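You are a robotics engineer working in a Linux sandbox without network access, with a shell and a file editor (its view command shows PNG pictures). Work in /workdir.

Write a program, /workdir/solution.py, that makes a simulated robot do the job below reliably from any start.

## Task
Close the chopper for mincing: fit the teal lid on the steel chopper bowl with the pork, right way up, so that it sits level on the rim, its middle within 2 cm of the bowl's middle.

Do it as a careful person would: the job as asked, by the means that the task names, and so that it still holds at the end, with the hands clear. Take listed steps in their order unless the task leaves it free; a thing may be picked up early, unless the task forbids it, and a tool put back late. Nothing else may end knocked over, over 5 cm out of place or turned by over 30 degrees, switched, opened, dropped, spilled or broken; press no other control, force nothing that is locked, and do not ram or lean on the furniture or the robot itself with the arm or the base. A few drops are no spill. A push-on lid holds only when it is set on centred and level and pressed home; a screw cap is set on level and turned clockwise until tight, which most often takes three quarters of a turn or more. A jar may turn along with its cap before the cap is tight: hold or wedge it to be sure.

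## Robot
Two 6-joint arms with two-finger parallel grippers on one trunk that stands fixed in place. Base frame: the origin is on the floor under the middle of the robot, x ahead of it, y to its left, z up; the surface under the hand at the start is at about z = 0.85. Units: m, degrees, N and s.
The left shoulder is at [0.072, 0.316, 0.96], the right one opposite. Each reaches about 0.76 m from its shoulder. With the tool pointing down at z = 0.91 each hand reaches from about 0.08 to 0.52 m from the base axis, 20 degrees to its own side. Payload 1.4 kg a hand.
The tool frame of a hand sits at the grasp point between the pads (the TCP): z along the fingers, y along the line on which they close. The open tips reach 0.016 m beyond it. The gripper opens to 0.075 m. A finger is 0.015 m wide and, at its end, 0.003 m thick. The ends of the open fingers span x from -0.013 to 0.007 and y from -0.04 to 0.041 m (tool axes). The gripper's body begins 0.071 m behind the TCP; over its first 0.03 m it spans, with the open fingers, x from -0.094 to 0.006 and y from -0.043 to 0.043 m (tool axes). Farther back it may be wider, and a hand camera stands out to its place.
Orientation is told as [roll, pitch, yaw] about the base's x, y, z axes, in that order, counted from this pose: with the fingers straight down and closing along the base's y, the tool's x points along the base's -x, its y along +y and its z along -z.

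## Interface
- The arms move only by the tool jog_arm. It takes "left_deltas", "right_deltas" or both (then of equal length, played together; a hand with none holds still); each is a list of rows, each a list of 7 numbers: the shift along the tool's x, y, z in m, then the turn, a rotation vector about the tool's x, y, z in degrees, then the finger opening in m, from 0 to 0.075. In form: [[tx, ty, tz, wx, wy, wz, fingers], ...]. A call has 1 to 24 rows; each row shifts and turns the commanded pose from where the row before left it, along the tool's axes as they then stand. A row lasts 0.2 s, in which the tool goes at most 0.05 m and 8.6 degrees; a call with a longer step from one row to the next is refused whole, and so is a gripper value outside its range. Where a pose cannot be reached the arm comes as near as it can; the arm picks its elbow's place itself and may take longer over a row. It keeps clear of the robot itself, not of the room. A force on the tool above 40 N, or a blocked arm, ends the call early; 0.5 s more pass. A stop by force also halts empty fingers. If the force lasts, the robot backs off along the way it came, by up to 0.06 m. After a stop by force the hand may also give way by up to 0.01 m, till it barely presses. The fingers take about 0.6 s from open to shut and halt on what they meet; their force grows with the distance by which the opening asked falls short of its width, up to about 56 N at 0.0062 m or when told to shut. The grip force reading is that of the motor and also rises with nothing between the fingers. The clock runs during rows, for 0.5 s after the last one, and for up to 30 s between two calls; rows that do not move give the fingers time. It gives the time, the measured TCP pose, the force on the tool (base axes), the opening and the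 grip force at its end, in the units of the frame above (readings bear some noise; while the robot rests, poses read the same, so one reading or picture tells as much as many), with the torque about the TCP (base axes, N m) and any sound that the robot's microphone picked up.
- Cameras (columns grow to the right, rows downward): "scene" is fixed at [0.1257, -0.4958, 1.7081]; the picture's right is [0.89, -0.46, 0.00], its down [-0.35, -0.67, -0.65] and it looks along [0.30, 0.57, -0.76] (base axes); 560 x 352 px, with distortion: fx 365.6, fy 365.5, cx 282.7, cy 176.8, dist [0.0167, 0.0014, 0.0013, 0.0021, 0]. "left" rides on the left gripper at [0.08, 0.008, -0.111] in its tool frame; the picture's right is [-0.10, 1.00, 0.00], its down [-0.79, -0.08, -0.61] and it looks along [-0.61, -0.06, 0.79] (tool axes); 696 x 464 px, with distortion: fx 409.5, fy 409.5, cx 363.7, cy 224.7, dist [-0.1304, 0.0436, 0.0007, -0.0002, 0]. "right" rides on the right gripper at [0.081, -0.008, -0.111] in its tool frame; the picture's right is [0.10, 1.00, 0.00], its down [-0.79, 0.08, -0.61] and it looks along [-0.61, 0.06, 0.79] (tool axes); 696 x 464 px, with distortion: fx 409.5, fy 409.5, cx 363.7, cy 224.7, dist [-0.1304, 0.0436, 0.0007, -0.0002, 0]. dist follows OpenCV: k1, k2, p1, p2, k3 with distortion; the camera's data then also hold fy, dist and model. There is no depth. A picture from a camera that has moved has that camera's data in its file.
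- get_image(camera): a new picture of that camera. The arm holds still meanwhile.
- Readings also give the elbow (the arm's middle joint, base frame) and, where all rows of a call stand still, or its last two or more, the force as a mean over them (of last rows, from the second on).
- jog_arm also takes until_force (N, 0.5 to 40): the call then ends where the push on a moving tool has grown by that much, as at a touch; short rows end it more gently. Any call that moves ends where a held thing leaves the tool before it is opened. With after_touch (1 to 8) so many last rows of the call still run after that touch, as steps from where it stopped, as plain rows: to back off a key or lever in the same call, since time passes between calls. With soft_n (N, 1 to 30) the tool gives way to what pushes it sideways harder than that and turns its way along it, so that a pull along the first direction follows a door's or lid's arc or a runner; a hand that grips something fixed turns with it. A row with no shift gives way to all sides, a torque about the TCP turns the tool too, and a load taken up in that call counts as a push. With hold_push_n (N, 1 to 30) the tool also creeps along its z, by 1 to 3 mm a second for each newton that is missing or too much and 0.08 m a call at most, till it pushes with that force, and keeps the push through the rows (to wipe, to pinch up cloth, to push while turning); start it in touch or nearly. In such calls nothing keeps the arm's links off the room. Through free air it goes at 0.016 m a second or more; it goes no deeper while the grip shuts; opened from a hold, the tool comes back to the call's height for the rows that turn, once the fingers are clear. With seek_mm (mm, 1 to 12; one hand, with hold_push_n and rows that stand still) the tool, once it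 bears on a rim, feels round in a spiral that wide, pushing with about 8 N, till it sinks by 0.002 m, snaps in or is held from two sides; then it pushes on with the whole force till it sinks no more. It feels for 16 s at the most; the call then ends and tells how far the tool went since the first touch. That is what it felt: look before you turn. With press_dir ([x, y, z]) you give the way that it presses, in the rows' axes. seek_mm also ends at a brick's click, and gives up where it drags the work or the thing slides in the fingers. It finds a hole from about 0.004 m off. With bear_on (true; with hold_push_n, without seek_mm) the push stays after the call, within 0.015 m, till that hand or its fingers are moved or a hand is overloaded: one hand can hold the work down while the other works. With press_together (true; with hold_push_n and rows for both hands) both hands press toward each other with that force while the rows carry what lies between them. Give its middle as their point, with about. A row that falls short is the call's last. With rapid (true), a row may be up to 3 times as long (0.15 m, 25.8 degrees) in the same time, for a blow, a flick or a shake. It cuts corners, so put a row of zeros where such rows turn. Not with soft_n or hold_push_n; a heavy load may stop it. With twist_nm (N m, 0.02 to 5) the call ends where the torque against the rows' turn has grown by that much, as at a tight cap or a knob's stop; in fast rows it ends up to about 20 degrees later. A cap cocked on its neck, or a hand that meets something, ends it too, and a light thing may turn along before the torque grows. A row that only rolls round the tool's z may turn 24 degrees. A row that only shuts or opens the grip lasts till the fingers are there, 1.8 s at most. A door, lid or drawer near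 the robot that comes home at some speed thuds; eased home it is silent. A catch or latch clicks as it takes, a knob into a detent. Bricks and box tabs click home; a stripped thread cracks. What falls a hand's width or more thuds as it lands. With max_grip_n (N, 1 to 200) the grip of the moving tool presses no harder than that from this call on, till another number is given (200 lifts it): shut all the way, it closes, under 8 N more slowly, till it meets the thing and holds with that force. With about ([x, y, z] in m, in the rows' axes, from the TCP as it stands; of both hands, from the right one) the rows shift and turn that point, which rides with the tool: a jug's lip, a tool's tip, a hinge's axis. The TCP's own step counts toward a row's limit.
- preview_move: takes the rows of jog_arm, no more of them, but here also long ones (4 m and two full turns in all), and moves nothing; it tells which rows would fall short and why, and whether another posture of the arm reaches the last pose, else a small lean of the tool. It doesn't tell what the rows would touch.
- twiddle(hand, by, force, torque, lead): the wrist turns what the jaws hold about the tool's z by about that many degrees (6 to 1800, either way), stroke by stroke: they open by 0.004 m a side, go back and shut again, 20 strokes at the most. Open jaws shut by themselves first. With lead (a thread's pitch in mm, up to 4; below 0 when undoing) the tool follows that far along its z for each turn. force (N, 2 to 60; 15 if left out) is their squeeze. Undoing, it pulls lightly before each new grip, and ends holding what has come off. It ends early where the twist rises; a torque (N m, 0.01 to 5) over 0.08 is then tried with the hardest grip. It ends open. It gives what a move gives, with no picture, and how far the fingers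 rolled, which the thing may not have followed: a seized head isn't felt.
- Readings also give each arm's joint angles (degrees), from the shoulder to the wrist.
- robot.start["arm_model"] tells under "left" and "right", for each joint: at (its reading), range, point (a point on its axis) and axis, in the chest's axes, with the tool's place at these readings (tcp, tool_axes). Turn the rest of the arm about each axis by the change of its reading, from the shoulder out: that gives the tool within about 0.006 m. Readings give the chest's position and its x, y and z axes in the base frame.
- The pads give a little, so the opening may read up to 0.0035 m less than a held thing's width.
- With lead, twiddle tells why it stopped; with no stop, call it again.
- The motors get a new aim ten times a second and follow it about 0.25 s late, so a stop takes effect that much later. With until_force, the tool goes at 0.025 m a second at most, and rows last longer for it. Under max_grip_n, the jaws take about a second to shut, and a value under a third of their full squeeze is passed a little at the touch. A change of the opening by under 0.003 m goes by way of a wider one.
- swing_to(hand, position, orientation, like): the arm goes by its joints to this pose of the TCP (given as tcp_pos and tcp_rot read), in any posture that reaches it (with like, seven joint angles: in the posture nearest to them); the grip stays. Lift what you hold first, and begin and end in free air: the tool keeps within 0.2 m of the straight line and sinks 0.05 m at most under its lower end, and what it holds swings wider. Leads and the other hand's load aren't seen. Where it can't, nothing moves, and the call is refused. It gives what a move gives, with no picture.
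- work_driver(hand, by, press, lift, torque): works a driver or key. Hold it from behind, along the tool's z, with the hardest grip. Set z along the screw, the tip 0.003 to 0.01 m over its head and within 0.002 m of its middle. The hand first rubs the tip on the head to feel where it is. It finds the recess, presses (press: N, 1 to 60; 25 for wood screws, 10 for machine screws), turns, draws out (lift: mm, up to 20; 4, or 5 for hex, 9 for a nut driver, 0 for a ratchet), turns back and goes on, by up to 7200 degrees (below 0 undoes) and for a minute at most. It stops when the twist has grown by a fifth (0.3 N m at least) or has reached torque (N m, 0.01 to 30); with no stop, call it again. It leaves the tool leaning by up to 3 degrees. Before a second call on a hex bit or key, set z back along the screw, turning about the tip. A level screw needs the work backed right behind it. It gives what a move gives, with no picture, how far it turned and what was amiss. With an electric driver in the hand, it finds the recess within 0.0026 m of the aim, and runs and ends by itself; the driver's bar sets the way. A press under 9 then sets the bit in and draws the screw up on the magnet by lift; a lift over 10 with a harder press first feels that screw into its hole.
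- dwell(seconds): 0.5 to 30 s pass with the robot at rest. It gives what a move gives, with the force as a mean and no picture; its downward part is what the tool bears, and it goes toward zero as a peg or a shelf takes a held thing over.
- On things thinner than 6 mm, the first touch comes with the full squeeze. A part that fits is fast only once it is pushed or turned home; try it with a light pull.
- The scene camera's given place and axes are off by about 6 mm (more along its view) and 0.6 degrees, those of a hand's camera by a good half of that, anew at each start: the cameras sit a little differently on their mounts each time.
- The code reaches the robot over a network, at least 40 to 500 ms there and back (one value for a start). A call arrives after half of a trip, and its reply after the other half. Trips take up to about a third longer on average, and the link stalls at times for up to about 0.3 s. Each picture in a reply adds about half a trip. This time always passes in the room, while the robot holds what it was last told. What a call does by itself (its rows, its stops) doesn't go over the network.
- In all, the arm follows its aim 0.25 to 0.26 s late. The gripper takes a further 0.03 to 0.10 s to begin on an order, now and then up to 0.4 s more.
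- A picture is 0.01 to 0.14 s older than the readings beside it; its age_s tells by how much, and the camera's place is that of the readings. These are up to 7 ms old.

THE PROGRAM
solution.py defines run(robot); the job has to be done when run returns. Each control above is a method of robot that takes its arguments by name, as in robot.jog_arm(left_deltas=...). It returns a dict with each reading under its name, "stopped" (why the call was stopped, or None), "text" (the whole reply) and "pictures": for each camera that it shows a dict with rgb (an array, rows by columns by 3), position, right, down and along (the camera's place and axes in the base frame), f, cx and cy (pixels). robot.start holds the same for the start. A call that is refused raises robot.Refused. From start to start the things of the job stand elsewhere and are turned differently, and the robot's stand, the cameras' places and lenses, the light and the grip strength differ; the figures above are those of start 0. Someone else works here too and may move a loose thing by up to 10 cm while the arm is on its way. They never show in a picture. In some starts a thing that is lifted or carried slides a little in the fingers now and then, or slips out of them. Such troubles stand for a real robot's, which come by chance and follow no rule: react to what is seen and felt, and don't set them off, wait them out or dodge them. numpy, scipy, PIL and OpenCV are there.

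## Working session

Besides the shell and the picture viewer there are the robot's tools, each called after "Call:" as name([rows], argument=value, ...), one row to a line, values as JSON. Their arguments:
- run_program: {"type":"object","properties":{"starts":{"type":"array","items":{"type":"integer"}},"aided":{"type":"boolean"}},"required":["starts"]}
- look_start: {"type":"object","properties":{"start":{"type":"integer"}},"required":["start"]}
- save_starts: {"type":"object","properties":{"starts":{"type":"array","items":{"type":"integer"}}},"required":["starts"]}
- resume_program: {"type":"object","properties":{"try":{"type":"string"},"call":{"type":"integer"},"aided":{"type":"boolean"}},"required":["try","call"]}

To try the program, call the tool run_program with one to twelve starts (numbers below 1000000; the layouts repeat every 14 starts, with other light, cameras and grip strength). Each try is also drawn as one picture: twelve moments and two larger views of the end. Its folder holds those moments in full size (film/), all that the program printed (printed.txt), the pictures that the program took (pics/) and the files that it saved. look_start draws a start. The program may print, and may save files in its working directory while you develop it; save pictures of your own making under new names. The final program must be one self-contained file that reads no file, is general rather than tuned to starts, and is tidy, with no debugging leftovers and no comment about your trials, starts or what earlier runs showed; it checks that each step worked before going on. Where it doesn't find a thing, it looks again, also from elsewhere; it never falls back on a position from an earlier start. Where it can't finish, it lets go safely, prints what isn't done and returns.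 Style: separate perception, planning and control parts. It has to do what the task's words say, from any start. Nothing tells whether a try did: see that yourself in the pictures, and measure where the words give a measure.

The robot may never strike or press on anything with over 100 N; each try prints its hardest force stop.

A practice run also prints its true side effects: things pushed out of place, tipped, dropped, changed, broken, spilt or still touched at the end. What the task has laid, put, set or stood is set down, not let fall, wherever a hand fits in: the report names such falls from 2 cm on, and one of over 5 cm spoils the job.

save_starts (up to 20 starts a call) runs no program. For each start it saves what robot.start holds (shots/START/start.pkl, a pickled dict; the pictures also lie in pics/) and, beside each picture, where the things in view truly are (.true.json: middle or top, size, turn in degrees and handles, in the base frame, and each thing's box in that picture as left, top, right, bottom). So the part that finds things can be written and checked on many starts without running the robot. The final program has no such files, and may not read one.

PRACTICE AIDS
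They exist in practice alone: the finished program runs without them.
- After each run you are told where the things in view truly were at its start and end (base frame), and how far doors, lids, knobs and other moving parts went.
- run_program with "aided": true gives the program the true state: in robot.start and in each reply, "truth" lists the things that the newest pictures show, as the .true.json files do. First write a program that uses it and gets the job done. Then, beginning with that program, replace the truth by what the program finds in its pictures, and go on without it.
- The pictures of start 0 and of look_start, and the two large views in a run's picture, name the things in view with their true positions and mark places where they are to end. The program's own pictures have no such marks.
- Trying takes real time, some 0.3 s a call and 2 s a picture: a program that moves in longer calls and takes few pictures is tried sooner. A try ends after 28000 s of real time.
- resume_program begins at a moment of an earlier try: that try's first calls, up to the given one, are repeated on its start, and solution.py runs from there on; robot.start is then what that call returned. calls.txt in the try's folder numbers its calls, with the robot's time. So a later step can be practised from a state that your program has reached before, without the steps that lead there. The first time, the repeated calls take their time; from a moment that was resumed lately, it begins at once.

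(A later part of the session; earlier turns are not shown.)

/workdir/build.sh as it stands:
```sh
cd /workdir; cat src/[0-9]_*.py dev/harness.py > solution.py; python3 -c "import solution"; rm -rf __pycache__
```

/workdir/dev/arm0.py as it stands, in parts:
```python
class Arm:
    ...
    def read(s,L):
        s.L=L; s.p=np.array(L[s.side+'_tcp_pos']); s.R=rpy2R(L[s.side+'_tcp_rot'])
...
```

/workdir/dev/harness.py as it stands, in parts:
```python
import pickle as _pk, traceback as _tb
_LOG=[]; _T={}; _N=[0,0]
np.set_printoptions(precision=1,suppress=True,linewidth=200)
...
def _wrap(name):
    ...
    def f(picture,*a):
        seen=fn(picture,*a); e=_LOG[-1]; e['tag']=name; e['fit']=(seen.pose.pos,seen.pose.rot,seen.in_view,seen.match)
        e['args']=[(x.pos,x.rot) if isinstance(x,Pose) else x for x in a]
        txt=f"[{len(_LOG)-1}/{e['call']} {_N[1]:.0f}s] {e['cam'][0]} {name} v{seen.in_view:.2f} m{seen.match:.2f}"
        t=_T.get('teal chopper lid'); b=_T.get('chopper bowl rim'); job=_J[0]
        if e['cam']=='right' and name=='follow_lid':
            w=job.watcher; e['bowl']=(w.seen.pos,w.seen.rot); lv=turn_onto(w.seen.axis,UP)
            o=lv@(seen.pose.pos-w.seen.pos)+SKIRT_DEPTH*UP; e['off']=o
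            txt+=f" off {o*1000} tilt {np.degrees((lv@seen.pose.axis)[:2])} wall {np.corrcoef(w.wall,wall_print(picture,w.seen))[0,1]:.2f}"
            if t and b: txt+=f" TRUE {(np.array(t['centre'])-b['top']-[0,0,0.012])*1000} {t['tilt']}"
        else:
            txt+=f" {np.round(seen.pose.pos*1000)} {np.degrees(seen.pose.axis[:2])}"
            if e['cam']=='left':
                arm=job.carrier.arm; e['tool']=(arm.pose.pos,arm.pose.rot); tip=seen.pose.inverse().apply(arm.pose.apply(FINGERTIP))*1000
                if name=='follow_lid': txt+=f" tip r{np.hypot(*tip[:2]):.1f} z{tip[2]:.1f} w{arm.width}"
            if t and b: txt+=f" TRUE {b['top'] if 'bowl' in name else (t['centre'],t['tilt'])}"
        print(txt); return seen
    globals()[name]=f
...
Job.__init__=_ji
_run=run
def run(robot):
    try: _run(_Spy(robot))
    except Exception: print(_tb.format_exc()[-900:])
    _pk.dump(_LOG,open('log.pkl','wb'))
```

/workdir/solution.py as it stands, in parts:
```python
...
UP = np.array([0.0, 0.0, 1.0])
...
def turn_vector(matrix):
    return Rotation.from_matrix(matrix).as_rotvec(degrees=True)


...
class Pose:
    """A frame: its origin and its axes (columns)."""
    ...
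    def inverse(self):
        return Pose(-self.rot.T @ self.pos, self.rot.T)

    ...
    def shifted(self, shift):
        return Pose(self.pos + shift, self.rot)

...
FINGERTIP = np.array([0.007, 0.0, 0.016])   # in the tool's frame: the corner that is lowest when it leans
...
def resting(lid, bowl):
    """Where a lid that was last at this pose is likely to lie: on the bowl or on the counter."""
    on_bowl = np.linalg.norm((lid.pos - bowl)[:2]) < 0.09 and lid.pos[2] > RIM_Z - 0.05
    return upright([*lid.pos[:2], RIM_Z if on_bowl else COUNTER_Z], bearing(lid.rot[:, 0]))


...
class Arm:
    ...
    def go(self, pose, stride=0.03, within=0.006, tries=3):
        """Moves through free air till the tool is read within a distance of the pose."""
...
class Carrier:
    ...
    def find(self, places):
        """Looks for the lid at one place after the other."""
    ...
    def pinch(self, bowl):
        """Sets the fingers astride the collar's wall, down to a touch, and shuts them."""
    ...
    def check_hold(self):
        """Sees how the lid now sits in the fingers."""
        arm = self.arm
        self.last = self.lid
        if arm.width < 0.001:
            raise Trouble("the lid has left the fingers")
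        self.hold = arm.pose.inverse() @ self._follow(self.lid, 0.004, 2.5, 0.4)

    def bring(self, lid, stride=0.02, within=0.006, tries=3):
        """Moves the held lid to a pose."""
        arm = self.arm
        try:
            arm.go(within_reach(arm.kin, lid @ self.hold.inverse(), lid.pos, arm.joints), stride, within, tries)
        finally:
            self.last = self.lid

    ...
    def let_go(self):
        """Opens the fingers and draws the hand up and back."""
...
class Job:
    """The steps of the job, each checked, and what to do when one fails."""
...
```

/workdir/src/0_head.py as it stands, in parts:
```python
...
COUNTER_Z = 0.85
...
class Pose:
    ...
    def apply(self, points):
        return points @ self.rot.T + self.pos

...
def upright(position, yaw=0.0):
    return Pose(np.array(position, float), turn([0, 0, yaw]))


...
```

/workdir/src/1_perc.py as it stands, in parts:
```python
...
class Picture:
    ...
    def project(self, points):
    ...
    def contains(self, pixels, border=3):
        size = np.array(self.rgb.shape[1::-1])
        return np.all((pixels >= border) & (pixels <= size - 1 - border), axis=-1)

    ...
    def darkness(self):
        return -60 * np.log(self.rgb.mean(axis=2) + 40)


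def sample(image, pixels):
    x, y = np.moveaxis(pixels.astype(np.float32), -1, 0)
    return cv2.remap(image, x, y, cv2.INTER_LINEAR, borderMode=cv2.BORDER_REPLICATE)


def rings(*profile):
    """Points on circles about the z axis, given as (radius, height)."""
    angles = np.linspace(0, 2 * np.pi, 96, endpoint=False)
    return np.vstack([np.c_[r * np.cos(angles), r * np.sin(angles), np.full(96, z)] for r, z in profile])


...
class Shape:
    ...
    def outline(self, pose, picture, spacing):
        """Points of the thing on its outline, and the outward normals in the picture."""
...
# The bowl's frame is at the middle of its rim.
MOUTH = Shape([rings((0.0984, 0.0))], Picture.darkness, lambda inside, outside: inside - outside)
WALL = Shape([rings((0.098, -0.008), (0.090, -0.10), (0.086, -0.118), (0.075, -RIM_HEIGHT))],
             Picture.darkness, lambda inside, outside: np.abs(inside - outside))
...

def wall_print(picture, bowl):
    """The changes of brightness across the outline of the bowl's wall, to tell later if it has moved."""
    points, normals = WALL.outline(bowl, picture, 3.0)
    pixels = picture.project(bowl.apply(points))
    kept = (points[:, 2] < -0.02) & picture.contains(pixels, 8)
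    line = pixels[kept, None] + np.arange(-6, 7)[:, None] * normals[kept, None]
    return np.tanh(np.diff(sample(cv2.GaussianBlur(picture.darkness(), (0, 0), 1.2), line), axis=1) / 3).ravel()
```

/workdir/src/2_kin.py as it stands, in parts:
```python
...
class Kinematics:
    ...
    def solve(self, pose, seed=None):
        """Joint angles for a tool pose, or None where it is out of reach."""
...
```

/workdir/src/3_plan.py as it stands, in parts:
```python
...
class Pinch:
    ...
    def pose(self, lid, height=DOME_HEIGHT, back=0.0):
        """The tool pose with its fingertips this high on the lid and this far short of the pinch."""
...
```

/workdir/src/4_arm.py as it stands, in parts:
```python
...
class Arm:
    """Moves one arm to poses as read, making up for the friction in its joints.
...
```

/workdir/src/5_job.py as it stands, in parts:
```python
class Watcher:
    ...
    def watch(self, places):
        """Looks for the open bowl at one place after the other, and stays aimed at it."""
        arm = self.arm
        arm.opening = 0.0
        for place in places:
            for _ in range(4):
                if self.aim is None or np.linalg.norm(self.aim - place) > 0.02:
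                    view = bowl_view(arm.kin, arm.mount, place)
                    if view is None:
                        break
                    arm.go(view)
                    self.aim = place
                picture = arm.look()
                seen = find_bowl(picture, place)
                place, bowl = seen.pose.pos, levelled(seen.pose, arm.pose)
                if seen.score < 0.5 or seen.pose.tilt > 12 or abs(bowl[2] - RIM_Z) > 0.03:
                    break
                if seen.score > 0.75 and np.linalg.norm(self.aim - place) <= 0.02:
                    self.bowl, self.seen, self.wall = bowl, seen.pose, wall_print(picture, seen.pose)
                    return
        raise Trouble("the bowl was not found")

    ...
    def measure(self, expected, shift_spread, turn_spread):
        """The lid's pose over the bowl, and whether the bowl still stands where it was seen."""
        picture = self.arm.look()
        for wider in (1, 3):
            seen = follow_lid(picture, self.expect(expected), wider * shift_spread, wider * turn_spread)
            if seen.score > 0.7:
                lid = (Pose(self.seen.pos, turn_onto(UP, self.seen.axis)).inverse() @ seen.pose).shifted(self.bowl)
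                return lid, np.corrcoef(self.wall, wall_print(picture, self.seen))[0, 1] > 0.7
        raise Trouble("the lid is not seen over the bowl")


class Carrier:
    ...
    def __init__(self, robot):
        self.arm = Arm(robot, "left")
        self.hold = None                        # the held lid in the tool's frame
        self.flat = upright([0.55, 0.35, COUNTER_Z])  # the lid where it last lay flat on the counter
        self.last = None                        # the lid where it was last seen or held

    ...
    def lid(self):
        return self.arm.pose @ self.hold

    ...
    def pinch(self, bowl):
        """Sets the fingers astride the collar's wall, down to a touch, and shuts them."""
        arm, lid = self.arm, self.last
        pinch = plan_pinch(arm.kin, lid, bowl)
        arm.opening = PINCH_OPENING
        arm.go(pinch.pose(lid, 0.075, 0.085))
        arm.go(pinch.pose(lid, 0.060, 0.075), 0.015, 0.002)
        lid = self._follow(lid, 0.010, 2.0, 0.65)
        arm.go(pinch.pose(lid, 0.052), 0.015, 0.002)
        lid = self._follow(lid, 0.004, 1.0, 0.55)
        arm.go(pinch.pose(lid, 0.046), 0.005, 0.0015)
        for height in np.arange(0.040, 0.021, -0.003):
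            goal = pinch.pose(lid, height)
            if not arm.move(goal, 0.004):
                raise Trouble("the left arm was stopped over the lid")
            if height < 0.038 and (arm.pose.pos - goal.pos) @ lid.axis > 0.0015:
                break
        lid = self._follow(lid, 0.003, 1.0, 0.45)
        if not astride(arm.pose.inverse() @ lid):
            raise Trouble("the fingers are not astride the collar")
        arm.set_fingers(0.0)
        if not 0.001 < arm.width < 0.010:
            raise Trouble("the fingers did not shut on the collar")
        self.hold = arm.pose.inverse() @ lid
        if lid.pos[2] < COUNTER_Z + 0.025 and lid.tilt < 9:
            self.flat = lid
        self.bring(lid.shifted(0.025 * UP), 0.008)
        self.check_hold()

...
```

View /workdir/runs/007_start3/film.png

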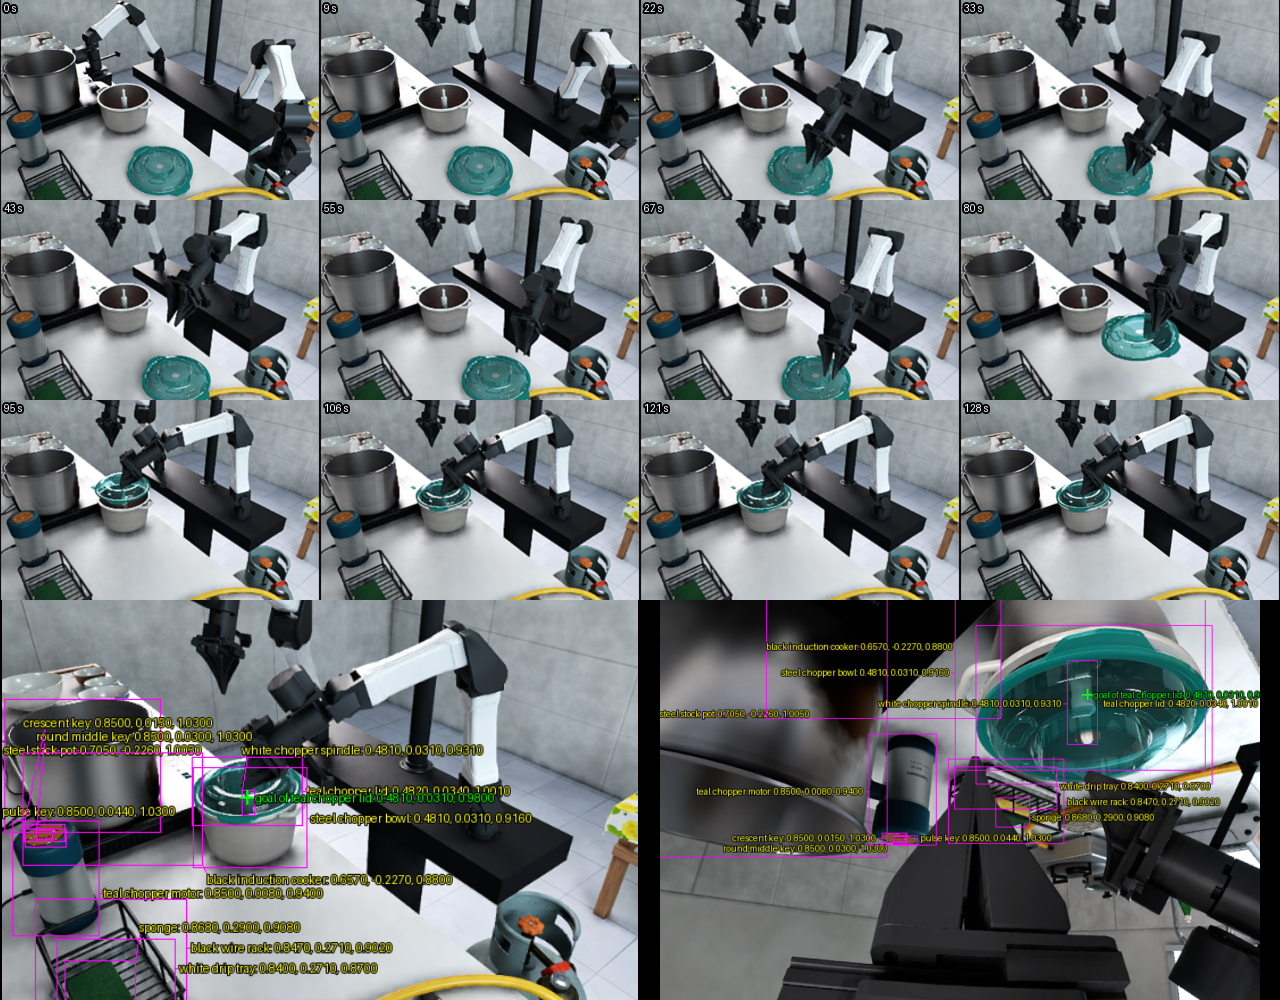

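```bash
cd /workdir; python3 - <<'E'
p='/workdir/src/1_perc.py'; s=open(p).read()
s=s.replace("rings((0.0984, 0.0))","rings((0.0984, -0.0015))")
s=s[:s.index("def wall_print")]+'''class WallPrint:
    """The changes of brightness across the outline of the bowl's wall, to tell later if it has moved."""

    def __init__(self, picture, bowl):
        points, normals = WALL.outline(bowl, picture, 3.0)
        pixels = picture.project(bowl.apply(points))
        kept = (points[:, 2] < -0.02) & picture.contains(pixels, 8)
        self.lines = pixels[kept, None] + np.arange(-6, 7)[:, None] * normals[kept, None]
        self.first = self._take(picture)

    def _take(self, picture):
        profiles = sample(cv2.GaussianBlur(picture.darkness(), (0, 0), 1.2), self.lines)
        return np.tanh(np.diff(profiles, axis=1) / 3).ravel()

    def likeness(self, picture):
        return np.corrcoef(self.first, self._take(picture))[0, 1]


'''
open(p,'w').write(s)
p='/workdir/src/5_job.py'; s=open(p).read()
s=s.replace("wall_print(picture, seen.pose)","WallPrint(picture, seen.pose)").replace("np.corrcoef(self.wall, wall_print(picture, self.seen))[0, 1] > 0.7","self.wall.likeness(picture) > 0.7")
s=s.replace("self.flat = upright([0.55, 0.35, COUNTER_Z])  # the lid where it last lay flat on the counter","self.flat = None                        # the lid where it first lay, flat on the counter")
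s=s.replace("if lid.pos[2] < COUNTER_Z + 0.025 and lid.tilt < 9:","if self.flat is None:")
open(p,'w').write(s)
p='/workdir/dev/harness.py'; s=open(p).read()
s=s.replace("np.corrcoef(w.wall,wall_print(picture,w.seen))[0,1]","w.wall.likeness(picture)")
s=s.replace("_run=run\n","""_MV=[]; _mv=Arm.move
def _m(s,pose,*a,**k):
    q0,s0=s.joints.copy(),s.slack.copy(); g=s.kin.solve(pose,s.joints); r=_mv(s,pose,*a,**k)
    _MV.append(dict(side=s.side,q0=q0,s0=s0,goal=g,q1=s.joints.copy(),s1=s.slack.copy(),done=r,err=s.pose.pos-pose.pos,call=_N[0],w=s.width,force=s.force)); return r
Arm.move=_m
_run=run
""").replace("    _pk.dump(_LOG,open('log.pkl','wb'))","    _pk.dump(_LOG,open('log.pkl','wb')); _pk.dump(_MV,open('mv.pkl','wb'))")
# keep the tool reply short: details go to a file
s=s.replace("print(txt); return seen","_TXT.append(txt); return seen").replace("_LOG=[];","_LOG=[]; _TXT=[]; _print=print\ndef print(*a): _TXT.append(' '.join(map(str,a))); _print(*a)\n").replace("\n _T={}","\n_T={}")
s+="    open('dbg.txt','w').write('\\n'.join(_TXT)+'\\n')\n"
open(p,'w').write(s)
E
sh build.sh
```

```text
(no output)
```

Call:
run_program(starts=[2,4,6,7], aided=true)

```text
start 2: the program ran to its end; ended at 65 s after 53 calls; force stops 0; side effects: none; picture: runs/008_start2/film.png
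truly, at the start (base frame, m): teal chopper lid middle [0.528, 0.334, 0.871], turned -90.0 degrees; chopper bowl rim top [0.481, 0.031, 0.98], turned -90.0 degrees; cooker less key middle [0.503, -0.272, 0.91], slid to -0.0 (shut 0.0, open 0.002); black induction cooker middle [0.657, -0.227, 0.88], turned -90.0 degrees; shallow steel pan middle [0.638, -0.498, 0.896], turned -90.0 degrees; steel stock pot middle [0.705, -0.226, 1.005], turned -90.0 degrees; white chopper spindle middle [0.481, 0.031, 0.931], turned -90.0 degrees; steel chopper bowl middle [0.481, 0.031, 0.916], turned -66.0 degrees; yellow gas hose middle [0.59, 0.554, 0.827]; dark steel tray middle [0.655, -0.569, 0.858], turned -90.0 degrees; second left drawer unit drawer middle [0.632, -0.075, 0.579], slid to 0.0 (shut 0.0, open 0.495)
truly, at the end (base frame, m): teal chopper lid middle [0.482, 0.03, 0.992], turned -127.0 degrees; chopper bowl rim top [0.481, 0.031, 0.98], turned -90.0 degrees; steel chopper bowl middle [0.481, 0.031, 0.916], turned -66.0 degrees; white chopper spindle middle [0.481, 0.031, 0.931], turned -90.0 degrees; steel stock pot middle [0.705, -0.226, 1.005], turned -90.0 degrees; black induction cooker middle [0.657, -0.227, 0.88], turned -90.0 degrees; yellow gas hose middle [0.59, 0.554, 0.827]
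truly, parts that move: cooker less key slides from 0 (shut) to 2 (open) mm: -0 at the start, -0 to -0 on the way, -0 at the end; second left drawer unit drawer slides from 0 (shut) to 495 (open) mm: 0 at the start, 0 to 0 on the way, 0 at the end; pulse key slides from 0 (shut) to 3 (open) mm: -0 at the start, -0 to -0 on the way, -0 at the end; round middle key slides from 0 (shut) to 3 (open) mm: -0 at the start, -0 to -0 on the way, -0 at the end; crescent key slides from 0 (shut) to 3 (open) mm: -0 at the start, -0 to -0 on the way, -0 at the end
The chopper is closed: the lid lies 2.2 mm off centre, -0.4 mm up and tilted by 1.2 degrees.

start 4: the program ran to its end; ended at 98 s after 58 calls; force stops 0; side effects: none; picture: runs/008_start4/film.png
truly, at the start (base frame, m): teal chopper lid middle [0.556, 0.349, 0.871], turned -90.0 degrees; chopper bowl rim top [0.531, 0.031, 0.98], turned -90.0 degrees; black induction cooker middle [0.707, -0.227, 0.88], turned -90.0 degrees; orange gas valve middle [0.063, 0.438, 0.655], turned to 0.0 degrees (shut 0.0, open 180.0); shallow steel pan middle [0.688, -0.498, 0.896], turned -90.0 degrees; domed steel lid middle [0.688, -0.498, 0.963], turned -90.0 degrees; white chopper spindle middle [0.531, 0.031, 0.931], turned -90.0 degrees; steel chopper bowl middle [0.531, 0.031, 0.916], turned -66.0 degrees; steel stock pot middle [0.755, -0.226, 1.005], turned -90.0 degrees; top left drawer unit drawer middle [0.682, -0.075, 0.721], slid to 0.0 (shut 0.0, open 0.495); yellow gas hose middle [0.64, 0.554, 0.827]; dark steel tray middle [0.705, -0.569, 0.858], turned -90.0 degrees; dark red dishcloth middle [0.617, -0.682, 0.86], its own corners [[0.556, -0.617, 0.857], [0.555, -0.742, 0.857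], [0.56, -0.745, 0.863], [0.559, -0.62, 0.863]], 52% lying open
truly, at the end (base frame, m): teal chopper lid middle [0.532, 0.03, 0.992], turned -128.0 degrees; chopper bowl rim top [0.531, 0.031, 0.98], turned -90.0 degrees; steel chopper bowl middle [0.531, 0.031, 0.916], turned -66.0 degrees; white chopper spindle middle [0.531, 0.031, 0.931], turned -90.0 degrees; steel stock pot middle [0.755, -0.226, 1.005], turned -90.0 degrees; black induction cooker middle [0.707, -0.227, 0.88], turned -90.0 degrees; yellow gas hose middle [0.64, 0.554, 0.827]
truly, parts that move: orange gas valve turns from 0 (shut) to 180 (open) degrees: 0 at the start, 0 to 0 on the way, 0 at the end; top left drawer unit drawer slides from 0 (shut) to 495 (open) mm: 0 at the start, 0 to 0 on the way, 0 at the end; pulse key slides from 0 (shut) to 3 (open) mm: -0 at the start, -0 to -0 on the way, -0 at the end; round middle key slides from 0 (shut) to 3 (open) mm: -0 at the start, -0 to -0 on the way, -0 at the end; crescent key slides from 0 (shut) to 3 (open) mm: -0 at the start, -0 to -0 on the way, -0 at the end
The chopper is closed: the lid lies 2.3 mm off centre, 0.1 mm up and tilted by 1.3 degrees.

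start 6: the program ran to its end; ended at 431 s after 324 calls; force stops 0; side effects: chopper bowl was pushed out of place; picture: runs/008_start6/film.png
truly, at the start (base frame, m): teal chopper lid middle [0.509, 0.346, 0.871], turned -90.0 degrees; chopper bowl rim top [0.481, 0.031, 0.98], turned -90.0 degrees; black induction cooker middle [0.657, -0.227, 0.88], turned -90.0 degrees; shallow steel pan middle [0.638, -0.498, 0.896], turned -90.0 degrees; domed steel lid middle [0.638, -0.498, 0.963], turned -90.0 degrees; steel stock pot middle [0.705, -0.226, 1.005], turned -90.0 degrees; white chopper spindle middle [0.481, 0.031, 0.931], turned -90.0 degrees; steel chopper bowl middle [0.481, 0.031, 0.916], turned -66.0 degrees; yellow gas hose middle [0.59, 0.554, 0.827]; dark steel tray middle [0.655, -0.569, 0.858], turned -90.0 degrees; dark red dishcloth middle [0.567, -0.682, 0.86], its own corners [[0.506, -0.617, 0.857], [0.505, -0.742, 0.857], [0.51, -0.745, 0.863], [0.509, -0.62, 0.863]], 52% lying open; second left drawer unit drawer middle [0.632, -0.075, 0.579], slid to 0.0 (shut 0.0, open 0.495)
truly, at the end (base frame, m): teal chopper lid middle [0.549, 0.009, 0.992], turned -178.0 degrees; chopper bowl rim top [0.547, 0.009, 0.98], turned -55.0 degrees; steel chopper bowl middle [0.547, 0.009, 0.916], turned -31.0 degrees; white chopper spindle middle [0.547, 0.008, 0.931], turned -55.0 degrees; steel stock pot middle [0.705, -0.226, 1.005], turned -90.0 degrees; black induction cooker middle [0.657, -0.227, 0.88], turned -90.0 degrees; domed steel lid middle [0.638, -0.498, 0.963], turned -90.0 degrees; yellow gas hose middle [0.59, 0.554, 0.827]; crescent key middle [0.85, 0.015, 1.03], slid to -0.0 (shut 0.0, open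 0.003); round middle key middle [0.85, 0.03, 1.03], slid to -0.0 (shut 0.0, open 0.003); pulse key middle [0.85, 0.044, 1.03], slid to -0.0 (shut 0.0, open 0.003)
truly, parts that move: second left drawer unit drawer slides from 0 (shut) to 495 (open) mm: 0 at the start, 0 to 0 on the way, 0 at the end; pulse key slides from 0 (shut) to 3 (open) mm: -0 at the start, -0 to -0 on the way, -0 at the end; round middle key slides from 0 (shut) to 3 (open) mm: -0 at the start, -0 to -0 on the way, -0 at the end; crescent key slides from 0 (shut) to 3 (open) mm: -0 at the start, -0 to -0 on the way, -0 at the end; interlock pin slides from 0 (shut) to 5 (open) mm: -0 at the start, -0 to -0 on the way, -0 at the end; cooker less key slides from 0 (shut) to 2 (open) mm: -0 at the start, -0 to -0 on the way, -0 at the end; cooker more key slides from 0 (shut) to 2 (open) mm: -0 at the start, -0 to -0 on the way, -0 at the end; cooker power key slides from 0 (shut) to 2 (open) mm: -0 at the start, -0 to -0 on the way, -0 at the end
Trouble: the lid lies 2.2 mm off centre, -0.4 mm up and tilted by 1.5 degrees.
   MOVED 84 white chopper spindle [0.48, 0.03, 0.931] [0.48, 0.032, 0.931]
   MOVED 85 white chopper spindle [0.48, 0.032, 0.931] [0.48, 0.03, 0.931]
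   !! 88 112.2 stopped in row 12 (left hand): the held thing left the tool; the commanded pose is now the measured one []
Trouble: the left arm was stopped on its way.
Trouble: the lid was not found.
   MOVED 131 chopper bowl rim [0.481, 0.031, 0.98] [0.546, 0.009, 0.98]
   MOVED 131 steel chopper bowl [0.481, 0.031, 0.916] [0.546, 0.009, 0.916]
   MOVED 131 white chopper spindle [0.48, 0.03, 0.931] [0.546, 0.008, 0.931]
Trouble: the lid lies 2.8 mm off centre, 0.5 mm up and tilted by 1.4 degrees.
Trouble: the lid has left the fingers.
   !! 246 330.8 stopped in row 8 (left hand): the held thing left the tool; the commanded pose is now the measured one []
Trouble: the left arm was stopped on its way.
   !! 269 360.6 stopped in row 2 (left hand): the held thing left the tool; the commanded pose is now the measured one []
Trouble: the left arm was stopped on its way.
The chopper is closed: the lid lies 2.2 mm off centre, 0.5 mm up and tilted by 1.3 degrees.

start 7: the program ran to its end; ended at 89 s after 59 calls; force stops 0; side effects: none; picture: runs/008_start7/film.png
truly, at the start (base frame, m): teal chopper lid middle [0.653, 0.384, 0.871], turned -90.0 degrees; chopper bowl rim top [0.581, 0.081, 0.98], turned -90.0 degrees; orange gas valve middle [0.113, 0.488, 0.655], turned to 0.0 degrees (shut 0.0, open 180.0); shallow steel pan middle [0.738, -0.448, 0.896], turned -90.0 degrees; domed steel lid middle [0.738, -0.448, 0.963], turned -90.0 degrees; black induction cooker middle [0.757, -0.177, 0.88], turned -90.0 degrees; dark steel tray middle [0.755, -0.519, 0.858], turned -90.0 degrees; white chopper spindle middle [0.581, 0.081, 0.931], turned -90.0 degrees; steel chopper bowl middle [0.581, 0.081, 0.916], turned -66.0 degrees; dark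 red dishcloth middle [0.667, -0.632, 0.86], its own corners [[0.606, -0.567, 0.857], [0.605, -0.692, 0.857], [0.61, -0.695, 0.863], [0.609, -0.57, 0.863]], 52% lying open; steel stock pot middle [0.805, -0.176, 1.005], turned -90.0 degrees
truly, at the end (base frame, m): teal chopper lid middle [0.583, 0.081, 0.992], turned -121.0 degrees; chopper bowl rim top [0.581, 0.081, 0.98], turned -90.0 degrees; steel chopper bowl middle [0.581, 0.081, 0.916], turned -66.0 degrees; white chopper spindle middle [0.581, 0.081, 0.931], turned -90.0 degrees; steel stock pot middle [0.805, -0.176, 1.005], turned -90.0 degrees; black induction cooker middle [0.757, -0.177, 0.88], turned -90.0 degrees; domed steel lid middle [0.738, -0.448, 0.963], turned -90.0 degrees
truly, parts that move: orange gas valve turns from 0 (shut) to 180 (open) degrees: 0 at the start, 0 to 0 on the way, 0 at the end; pulse key slides from 0 (shut) to 3 (open) mm: -0 at the start, -0 to -0 on the way, -0 at the end; round middle key slides from 0 (shut) to 3 (open) mm: -0 at the start, -0 to -0 on the way, -0 at the end; crescent key slides from 0 (shut) to 3 (open) mm: -0 at the start, -0 to -0 on the way, -0 at the end; top left drawer unit drawer slides from 0 (shut) to 495 (open) mm: 0 at the start, 0 to 0 on the way, 0 at the end
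The chopper is closed: the lid lies 2.0 mm off centre, 0.1 mm up and tilted by 0.8 degrees.
```

```bash
cd /workdir; cut -c1-150 runs/008_start6/dbg.txt
```

```text
[0/3 3s] s find_bowl v1.00 m1.00 [487.  16. 978.] [-0.3 -0. ] TRUE [0.481, 0.031, 0.98]
[1/5 6s] r find_bowl v1.00 m1.00 [480.  44. 978.] [ 4.2 -2.8] TRUE [0.481, 0.031, 0.98]
[2/7 8s] r find_bowl v1.00 m1.00 [478.  44. 975.] [ 4.4 -2.7] TRUE [0.481, 0.031, 0.98]
[3/8 8s] s find_lid v1.00 m0.89 [517. 340. 849.] [0.1 1.3] TRUE ([0.509, 0.346, 0.871], 0)
[4/10 13s] l find_lid v1.00 m0.95 [503. 339. 845.] [ 1.9 -2.2] TRUE ([0.509, 0.346, 0.871], 0)
[5/15 18s] l follow_lid v0.79 m0.89 [503. 348. 842.] [ 2.2 -3.6] tip r87.4 z60.2 w0.024 TRUE ([0.509, 0.346, 0.871], 0)
[6/17 21s] l follow_lid v0.47 m0.93 [503. 352. 844.] [ 2.3 -3.8] tip r46.6 z50.8 w0.024 TRUE ([0.509, 0.346, 0.871], 0)
[7/26 32s] l follow_lid v0.47 m0.62 [502. 349. 843.] [ 2.6 -3.7] tip r51.8 z29.6 w0.024 TRUE ([0.509, 0.346, 0.871], 0)
[8/30 37s] l follow_lid v0.47 m0.69 [498. 353. 865.] [ 2.9 -5.9] tip r48.4 z29.6 w0.0033 TRUE ([0.504, 0.349, 0.891], 2)
[9/34 42s] l follow_lid v0.47 m0.70 [ 498.  354. 1021.] [ 3. -4.] tip r48.6 z30.0 w0.0033 TRUE ([0.504, 0.352, 1.048], 1)
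[10/35 42s] r find_bowl v1.00 m1.00 [478.  43. 976.] [ 4.4 -2.5] TRUE [0.481, 0.031, 0.98]
[11/37 48s] l follow_lid v0.48 m0.69 [ 505.   35. 1018.] [-3.1 -4.5] tip r49.4 z31.9 w0.0027 TRUE ([0.506, 0.027, 1.042], 3)
[12/38 48s] r follow_lid v1.00 m0.83 off [26.3 -4.4 50.8] tilt [-3.7 -2.4] wall 0.98 TRUE [25. -4. 50.] 3
[13/41 52s] r follow_lid v1.00 m0.82 off [-0.6 -0.8 40.8] tilt [-0.2 -0.7] wall 0.97 TRUE [-1. -1. 40.] 1
[14/44 55s] r follow_lid v1.00 m0.78 off [ 0.1  0.7 24.6] tilt [0.1 0.1] wall 0.93 TRUE [ 0.  1. 24.] 2
[15/47 59s] r follow_lid v1.00 m0.87 off [ 1.1  1.1 12.1] tilt [0.1 0.3] wall 0.89 TRUE [ 1.  1. 12.] 2
[16/49 60s] r follow_lid v1.00 m0.89 off [ 0.7  1.8 12.8] tilt [0.2 0. ] wall 0.89 TRUE [ 0.  2. 13.] 2
[17/51 62s] r follow_lid v1.00 m0.87 off [ 0.6  0.1 13.8] tilt [-0.   0.1] wall 0.90 TRUE [ 0.  0. 14.] 2
[18/53 64s] r follow_lid v1.00 m0.86 off [-0.  -0.1  5.3] tilt [0. 0.] wall 0.66 TRUE [-1.  0.  6.] 2
[19/55 66s] r follow_lid v1.00 m0.91 off [1.8 0.2 1.7] tilt [-0.7 -0.1] wall 0.59 TRUE [1. 0. 2.] 1
[20/61 75s] r follow_lid v1.00 m0.96 off [ 2.2  0.3 -0.4] tilt [-1.1 -1.1] wall 0.72 TRUE [1. 0. 0.] 0
Trouble: the lid lies 2.2 mm off centre, -0.4 mm up and tilted by 1.5 degrees.
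[21/67 83s] l find_lid v1.00 m0.95 [475.  31. 967.] [ 0.5 -1.9] TRUE ([0.482, 0.031, 0.992], 0)
[22/70 87s] l follow_lid v0.75 m0.85 [483.  39. 965.] [-0.1 -3.4] tip r86.6 z61.5 w0.0242 TRUE ([0.482, 0.031, 0.992], 0)
[23/72 90s] l follow_lid v0.46 m0.87 [484.  41. 967.] [-0.4 -3.4] tip r48.9 z48.9 w0.0242 TRUE ([0.482, 0.031, 0.992], 0)
[24/82 102s] l follow_lid v0.49 m0.72 [483.  40. 965.] [ 0.1 -4.2] tip r52.1 z30.2 w0.0242 TRUE ([0.482, 0.031, 0.992], 0)
   MOVED 84 white chopper spindle [0.48, 0.03, 0.931] [0.48, 0.032, 0.931]
   MOVED 85 white chopper spindle [0.48, 0.032, 0.931] [0.48, 0.03, 0.931]
[25/86 107s] l follow_lid v0.49 m0.70 [481.  47. 985.] [ 0.8 -6.1] tip r48.2 z31.3 w0.0028 TRUE ([0.48, 0.036, 1.01], 2)
   !! 88 112.2 stopped in row 12 (left hand): the held thing left the tool; the commanded pose is now the measured one []
Trouble: the left arm was stopped on its way.
[26/94 121s] l find_lid v1.00 m0.29 [593. 158. 816.] [ 3.3 11.4] TRUE ([0.482, 0.179, 0.949], 48)
[27/95 121s] s find_lid v1.00 m0.35 [ 573. -109.  802.] [ 0.8 -2.2] TRUE ([0.482, 0.179, 0.949], 48)
[28/97 125s] l find_lid v1.00 m0.31 [577.  84. 913.] [3.3 8.7] TRUE ([0.482, 0.179, 0.949], 48)
[29/99 128s] l find_lid v1.00 m0.22 [500. 179. 851.] [13.  14.1] TRUE ([0.482, 0.179, 0.949], 48)
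[30/101 131s] l find_lid v1.00 m0.19 [694. 428. 807.] [9.8 0.8] TRUE ([0.482, 0.179, 0.949], 48)
[31/103 135s] l find_lid v1.00 m0.25 [469. 443. 810.] [13.  -1.5] TRUE ([0.482, 0.179, 0.949], 48)
[32/105 137s] l find_lid v1.00 m0.39 [482. 523. 891.] [ 3.6 23.2] TRUE ([0.482, 0.179, 0.949], 48)
[33/107 140s] l find_lid v1.00 m0.42 [517. 523. 864.] [ 4.5 32.8] TRUE ([0.482, 0.179, 0.949], 48)
[34/109 142s] l find_lid v1.00 m0.39 [556. 532. 836.] [ 6.1 33.6] TRUE ([0.482, 0.179, 0.949], 48)
[35/111 145s] l find_lid v1.00 m0.14 [660. 395. 841.] [ 5.5 15.8] TRUE ([0.482, 0.179, 0.949], 48)
[36/113 149s] l find_lid v1.00 m0.37 [391. 506. 917.] [ 4.1 13.2] TRUE ([0.482, 0.179, 0.949], 48)
[37/115 151s] l find_lid v1.00 m0.42 [409. 544. 884.] [12.9 20.1] TRUE ([0.482, 0.179, 0.949], 48)
[38/117 153s] l find_lid v1.00 m0.40 [469. 572. 833.] [14.2 23.5] TRUE ([0.482, 0.179, 0.949], 48)
[39/119 156s] l find_lid v1.00 m0.25 [571. 182. 800.] [12.6  6.3] TRUE ([0.482, 0.179, 0.949], 48)
[40/121 159s] l find_lid v1.00 m0.12 [670.  76. 845.] [ 6.  11.4] TRUE ([0.482, 0.179, 0.949], 48)
[41/123 163s] l find_lid v1.00 m0.23 [489. 257. 907.] [-8.4 -4.1] TRUE ([0.482, 0.179, 0.949], 48)
Trouble: the lid was not found.
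[42/129 172s] l find_lid v1.00 m0.22 [582. 163. 848.] [-9.4 10. ] TRUE ([0.482, 0.179, 0.949], 48)
[43/130 172s] s find_lid v1.00 m0.42 [ 573. -109.  802.] [ 0.7 -2.3] TRUE ([0.482, 0.179, 0.949], 48)
   MOVED 131 chopper bowl rim [0.481, 0.031, 0.98] [0.546, 0.009, 0.98]
   MOVED 131 steel chopper bowl [0.481, 0.031, 0.916] [0.546, 0.009, 0.916]
   MOVED 131 white chopper spindle [0.48, 0.03, 0.931] [0.546, 0.008, 0.931]
[44/134 179s] l find_lid v1.00 m0.08 [ 629. -247.  870.] [-2.3  5.8] TRUE ([0.442, 0.191, 0.871], 0)
[45/137 184s] l find_lid v1.00 m0.12 [ 624.  117. 1026.] [-2.  -0.2] TRUE ([0.442, 0.191, 0.871], 0)
[46/139 187s] l find_lid v0.44 m0.97 [429. 193. 844.] [ 1.5 -1.8] TRUE ([0.442, 0.191, 0.871], 0)
[47/141 190s] l find_lid v1.00 m0.93 [434. 186. 845.] [ 1.2 -2.2] TRUE ([0.442, 0.191, 0.871], 0)
[48/144 194s] l follow_lid v0.79 m0.91 [438. 195. 843.] [ 1.2 -3.5] tip r86.6 z59.6 w0.0239 TRUE ([0.442, 0.191, 0.871], 0)
[49/148 199s] l follow_lid v0.47 m0.94 [439. 197. 844.] [ 1.1 -3.9] tip r47.4 z51.5 w0.0239 TRUE ([0.442, 0.191, 0.871], 0)
[50/157 209s] l follow_lid v0.46 m0.79 [438. 197. 843.] [ 2.1 -4.1] tip r51.1 z29.4 w0.0239 TRUE ([0.442, 0.191, 0.871], 0)
[51/161 215s] l follow_lid v0.46 m0.82 [432. 200. 866.] [ 3.1 -3.8] tip r49.3 z30.2 w0.0049 TRUE ([0.436, 0.194, 0.892], 1)
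[52/164 220s] l follow_lid v0.46 m0.80 [ 498.  347. 1024.] [ 2.5 -3.4] tip r49.4 z30.2 w0.0049 TRUE ([0.504, 0.343, 1.051], 1)
[53/165 220s] r find_bowl v1.00 m1.00 [545.  20. 969.] [ 4.4 -2.7] TRUE [0.547, 0.009, 0.98]
[54/167 223s] r find_bowl v1.00 m1.00 [549.  19. 975.] [ 4.  -2.8] TRUE [0.547, 0.009, 0.98]
[55/171 230s] l follow_lid v0.46 m0.60 [ 572.    3. 1011.] [-1.9 -3.9] tip r48.5 z32.8 w0.0037 TRUE ([0.572, -0.006, 1.034], 2)
[56/172 230s] r follow_lid v1.00 m0.82 off [ 24.5 -15.9  43.1] tilt [-2.5 -1.7] wall 0.92 TRUE [ 25. -15.  42.] 2
[57/175 235s] r follow_lid v1.00 m0.85 off [-1.2 -1.6 42.4] tilt [-0.5 -0. ] wall 0.90 TRUE [-1. -1. 42.] 1
[58/178 238s] r follow_lid v1.00 m0.91 off [ 1.   0.2 23.8] tilt [-0.1  0.2] wall 0.83 TRUE [ 1.  0. 23.] 2
[59/181 241s] r follow_lid v1.00 m0.91 off [ 0.1  0.7 13. ] tilt [-0.   0.4] wall 0.78 TRUE [ 0.  1. 12.] 2
[60/183 243s] r follow_lid v1.00 m0.92 off [4.2 0.5 4.6] tilt [-3.5 -0.6] wall 0.58 TRUE [3. 0. 4.] 2
[61/185 245s] r follow_lid v1.00 m0.93 off [ 1.1 -0.3  6. ] tilt [-0.9 -0.1] wall 0.58 TRUE [1. 0. 6.] 1
[62/187 247s] r follow_lid v1.00 m0.92 off [2.9 0.6 1.8] tilt [-0.8 -0.1] wall 0.55 TRUE [2. 0. 1.] 1
[63/193 256s] r follow_lid v1.00 m0.94 off [2.7 0.7 0.5] tilt [-1.1 -0.8] wall 0.55 TRUE [2. 0. 0.] 0
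Trouble: the lid lies 2.8 mm off centre, 0.5 mm up and tilted by 1.4 degrees.
[64/199 265s] l find_lid v1.00 m0.93 [542.   9. 967.] [ 0.6 -1.9] TRUE ([0.549, 0.009, 0.992], 0)
[65/203 270s] l follow_lid v0.71 m0.76 [551.  18. 964.] [ 0.1 -3.8] tip r86.6 z60.5 w0.024 TRUE ([0.549, 0.009, 0.992], 0)
[66/205 273s] l follow_lid v0.44 m0.75 [552.  20. 966.] [-0.2 -3.7] tip r47.2 z50.0 w0.024 TRUE ([0.549, 0.009, 0.992], 0)
[67/210 279s] l follow_lid v0.46 m0.69 [552.  19. 966.] [-0.6 -3.3] tip r51.3 z40.0 w0.024 TRUE ([0.549, 0.009, 0.992], 0)
[68/215 285s] l follow_lid v0.48 m0.70 [556.  26. 984.] [-5.3 -8.7] tip r47.8 z40.4 w0.0021 TRUE ([0.551, 0.013, 1.009], 7)
Trouble: the lid has left the fingers.
[69/224 302s] l find_lid v1.00 m0.93 [491. 305. 844.] [ 2. -2.] TRUE ([0.499, 0.311, 0.871], 0)
[70/228 306s] l follow_lid v0.81 m0.84 [494. 313. 843.] [ 2.  -3.6] tip r89.5 z59.9 w0.0235 TRUE ([0.499, 0.311, 0.871], 0)
[71/231 310s] l follow_lid v0.47 m0.91 [493. 317. 844.] [ 1.9 -3.9] tip r47.8 z50.3 w0.0235 TRUE ([0.499, 0.311, 0.871], 0)
[72/241 323s] l follow_lid v0.46 m0.74 [493. 316. 842.] [ 2.9 -3.9] tip r52.3 z30.0 w0.0235 TRUE ([0.499, 0.311, 0.871], 0)
[73/245 328s] l follow_lid v0.46 m0.70 [486. 318. 864.] [ 4.  -3.1] tip r49.9 z30.6 w0.0046 TRUE ([0.492, 0.314, 0.891], 1)
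   !! 246 330.8 stopped in row 8 (left hand): the held thing left the tool; the commanded pose is now the measured one []
Trouble: the left arm was stopped on its way.
[74/252 339s] l find_lid v1.00 m0.74 [509. 315. 844.] [ 1.8 -2.2] TRUE ([0.514, 0.324, 0.871], 0)
[75/256 344s] l follow_lid v0.81 m0.86 [508. 324. 843.] [ 2.3 -3.5] tip r86.0 z58.8 w0.024 TRUE ([0.514, 0.324, 0.871], 0)
[76/258 347s] l follow_lid v0.47 m0.84 [508. 329. 844.] [ 1.7 -3.9] tip r45.2 z50.1 w0.024 TRUE ([0.514, 0.324, 0.871], 0)
[77/266 356s] l follow_lid v0.46 m0.69 [508. 329. 842.] [ 3.2 -3.9] tip r50.7 z30.1 w0.024 TRUE ([0.514, 0.324, 0.871], 0)
   !! 269 360.6 stopped in row 2 (left hand): the held thing left the tool; the commanded pose is now the measured one []
Trouble: the left arm was stopped on its way.
[78/276 371s] l find_lid v1.00 m0.91 [493. 316. 845.] [ 1.8 -2. ] TRUE ([0.499, 0.324, 0.871], 0)
[79/280 376s] l follow_lid v0.69 m0.84 [494. 325. 843.] [ 2.1 -3.5] tip r86.6 z59.6 w0.0241 TRUE ([0.499, 0.324, 0.871], 0)
[80/282 378s] l follow_lid v0.46 m0.87 [494. 330. 845.] [ 2.4 -3.4] tip r44.6 z49.5 w0.0241 TRUE ([0.499, 0.324, 0.871], 0)
[81/290 387s] l follow_lid v0.46 m0.67 [493. 327. 843.] [ 3.1 -3.5] tip r52.5 z29.8 w0.0241 TRUE ([0.499, 0.324, 0.871], 0)
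[82/294 393s] l follow_lid v0.46 m0.72 [487. 331. 864.] [ 4.4 -4.3] tip r48.9 z30.2 w0.0029 TRUE ([0.494, 0.328, 0.891], 1)
[83/296 396s] l follow_lid v0.46 m0.76 [ 485.  333. 1020.] [ 1.6 -4.3] tip r48.6 z29.5 w0.0029 TRUE ([0.491, 0.328, 1.046], 1)
[84/297 396s] r find_bowl v1.00 m1.00 [547.  20. 975.] [ 4.  -2.9] TRUE [0.547, 0.009, 0.98]
[85/300 402s] l follow_lid v0.46 m0.71 [ 565.    6. 1020.] [-0.7 -5.7] tip r48.3 z33.3 w0.0026 TRUE ([0.564, -0.005, 1.043], 3)
[86/301 402s] r follow_lid v1.00 m0.88 off [ 16.2 -14.2  52.5] tilt [-1.1 -3.3] wall 0.96 TRUE [ 17. -14.  51.] 3
[87/305 408s] r follow_lid v1.00 m0.82 off [-0.4  0.8 44.7] tilt [-0.3  0.1] wall 0.93 TRUE [ 0.  2. 44.] 1
[88/309 413s] r follow_lid v1.00 m0.90 off [ 0.4  1.1 23.3] tilt [-0.1  0.1] wall 0.86 TRUE [ 0.  2. 23.] 1
[89/311 415s] r follow_lid v1.00 m0.91 off [ 0.3  1.1 12.5] tilt [0.2 0. ] wall 0.84 TRUE [ 0.  2. 12.] 1
[90/313 416s] r follow_lid v1.00 m0.94 off [0.4 1.3 4.5] tilt [0.2 0.1] wall 0.75 TRUE [0. 2. 4.] 1
[91/315 418s] r follow_lid v1.00 m0.95 off [2.2 0.3 2.3] tilt [-0.6  0.1] wall 0.73 TRUE [2. 1. 2.] 1
[92/317 420s] r follow_lid v1.00 m0.94 off [2.5 0.4 0.5] tilt [-1.1 -0.7] wall 0.70 TRUE [2. 0. 0.] 0
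[93/324 431s] r follow_lid v1.00 m0.98 off [2.2 0.2 0.5] tilt [-1.  -0.8] wall 0.72 TRUE [2. 0. 0.] 0
The chopper is closed: the lid lies 2.2 mm off centre, 0.5 mm up and tilted by 1.3 degrees.
```

View /workdir/runs/008_start6/film.png

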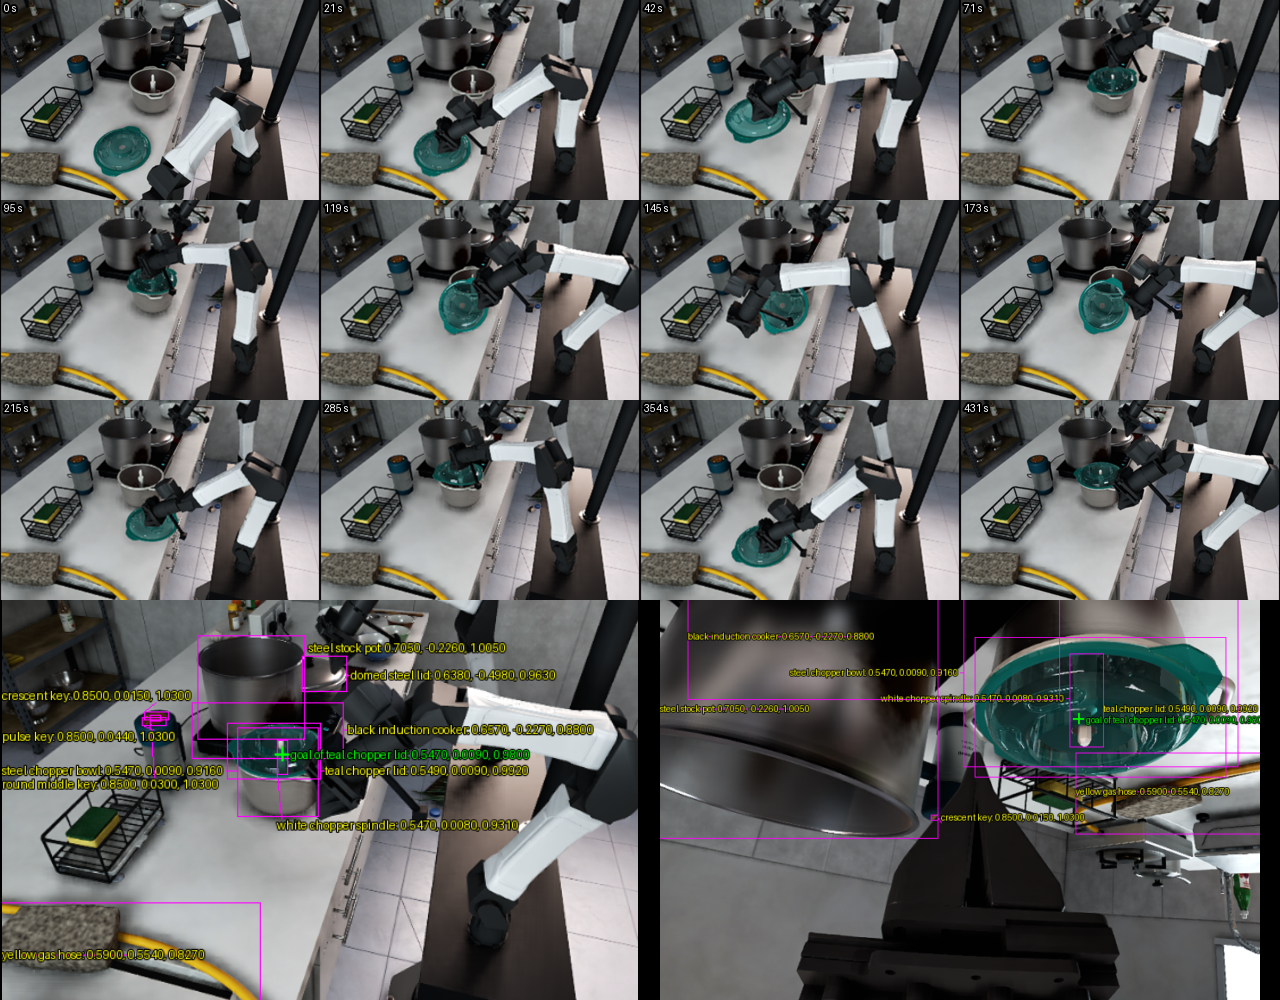

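```bash
cd /workdir; python3 - <<'E'
import json,pickle
T=json.load(open('shots/6/pics/000_scene.true.json'))
for t in T['things']:
    if 'chopper' in t['name']: print(t)
E
cat > dev/exp_grip.py <<'E'
def _exp(robot):
    job=Job(robot); c=job.carrier; arm=c.arm
    arm.go(Pose(np.r_[arm.pose.pos[:2], COUNTER_Z + 0.135], arm.pose.rot))
    t=_T['teal chopper lid']; c.last=upright(np.array(t['centre'])-0.021*UP,90); bowl=np.array([0.48,0.03,0.98])
    for rep in range(3):
        try:
            c.find([resting(c.last,bowl)]); c.pinch(bowl); base=c.lid
            for k in range(10):
                c.bring(base.shifted(np.array([0,0.03*(-1)**(k//2),0.05*(k%2==0)])),0.02,0.1,1)
                r=robot.dwell(seconds=0.5); 
                c.check_hold(); h=c.hold.inverse(); t=_T['teal chopper lid']
                print(rep,k,f"{_N[1]:.0f}s",'tip',h.apply(FINGERTIP)*1000,'rot',turn_vector(c.hold.rot@hold0.T) if k else '', 'w',arm.width,r['left_grip_force'],t['tilt'])
                if k==0: hold0=c.hold.rot
            c.bring(base.shifted(-0.026*UP),0.006,0.1,1)
        except Trouble as e: print('T',e)
        c.let_go()
_run=_exp
E
cat src/[0-9]_*.py dev/harness.py dev/exp_grip.py > solution.py
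```

```text
{'name': 'teal chopper lid', 'centre': [0.509, 0.346, 0.871], 'size': [0.251, 0.218, 0.042], 'yaw': -90.0, 'tilt': 0, 'foot_top_z': [0.85, 0.892], 'box': [163, 222, 264, 311]}
{'name': 'chopper bowl rim', 'top': [0.481, 0.031, 0.98], 'size': [0.04, 0.04], 'yaw': -90.0}
{'name': 'white chopper spindle', 'centre': [0.481, 0.031, 0.931], 'size': [0.038, 0.038, 0.154], 'yaw': -90.0, 'tilt': 0, 'foot_top_z': [0.854, 1.008], 'box': [263, 131, 272, 164]}
{'name': 'steel chopper bowl', 'centre': [0.481, 0.031, 0.916], 'size': [0.261, 0.211, 0.131], 'yaw': -66.0, 'tilt': 0, 'foot_top_z': [0.85, 0.981], 'box': [225, 116, 309, 199]}
```

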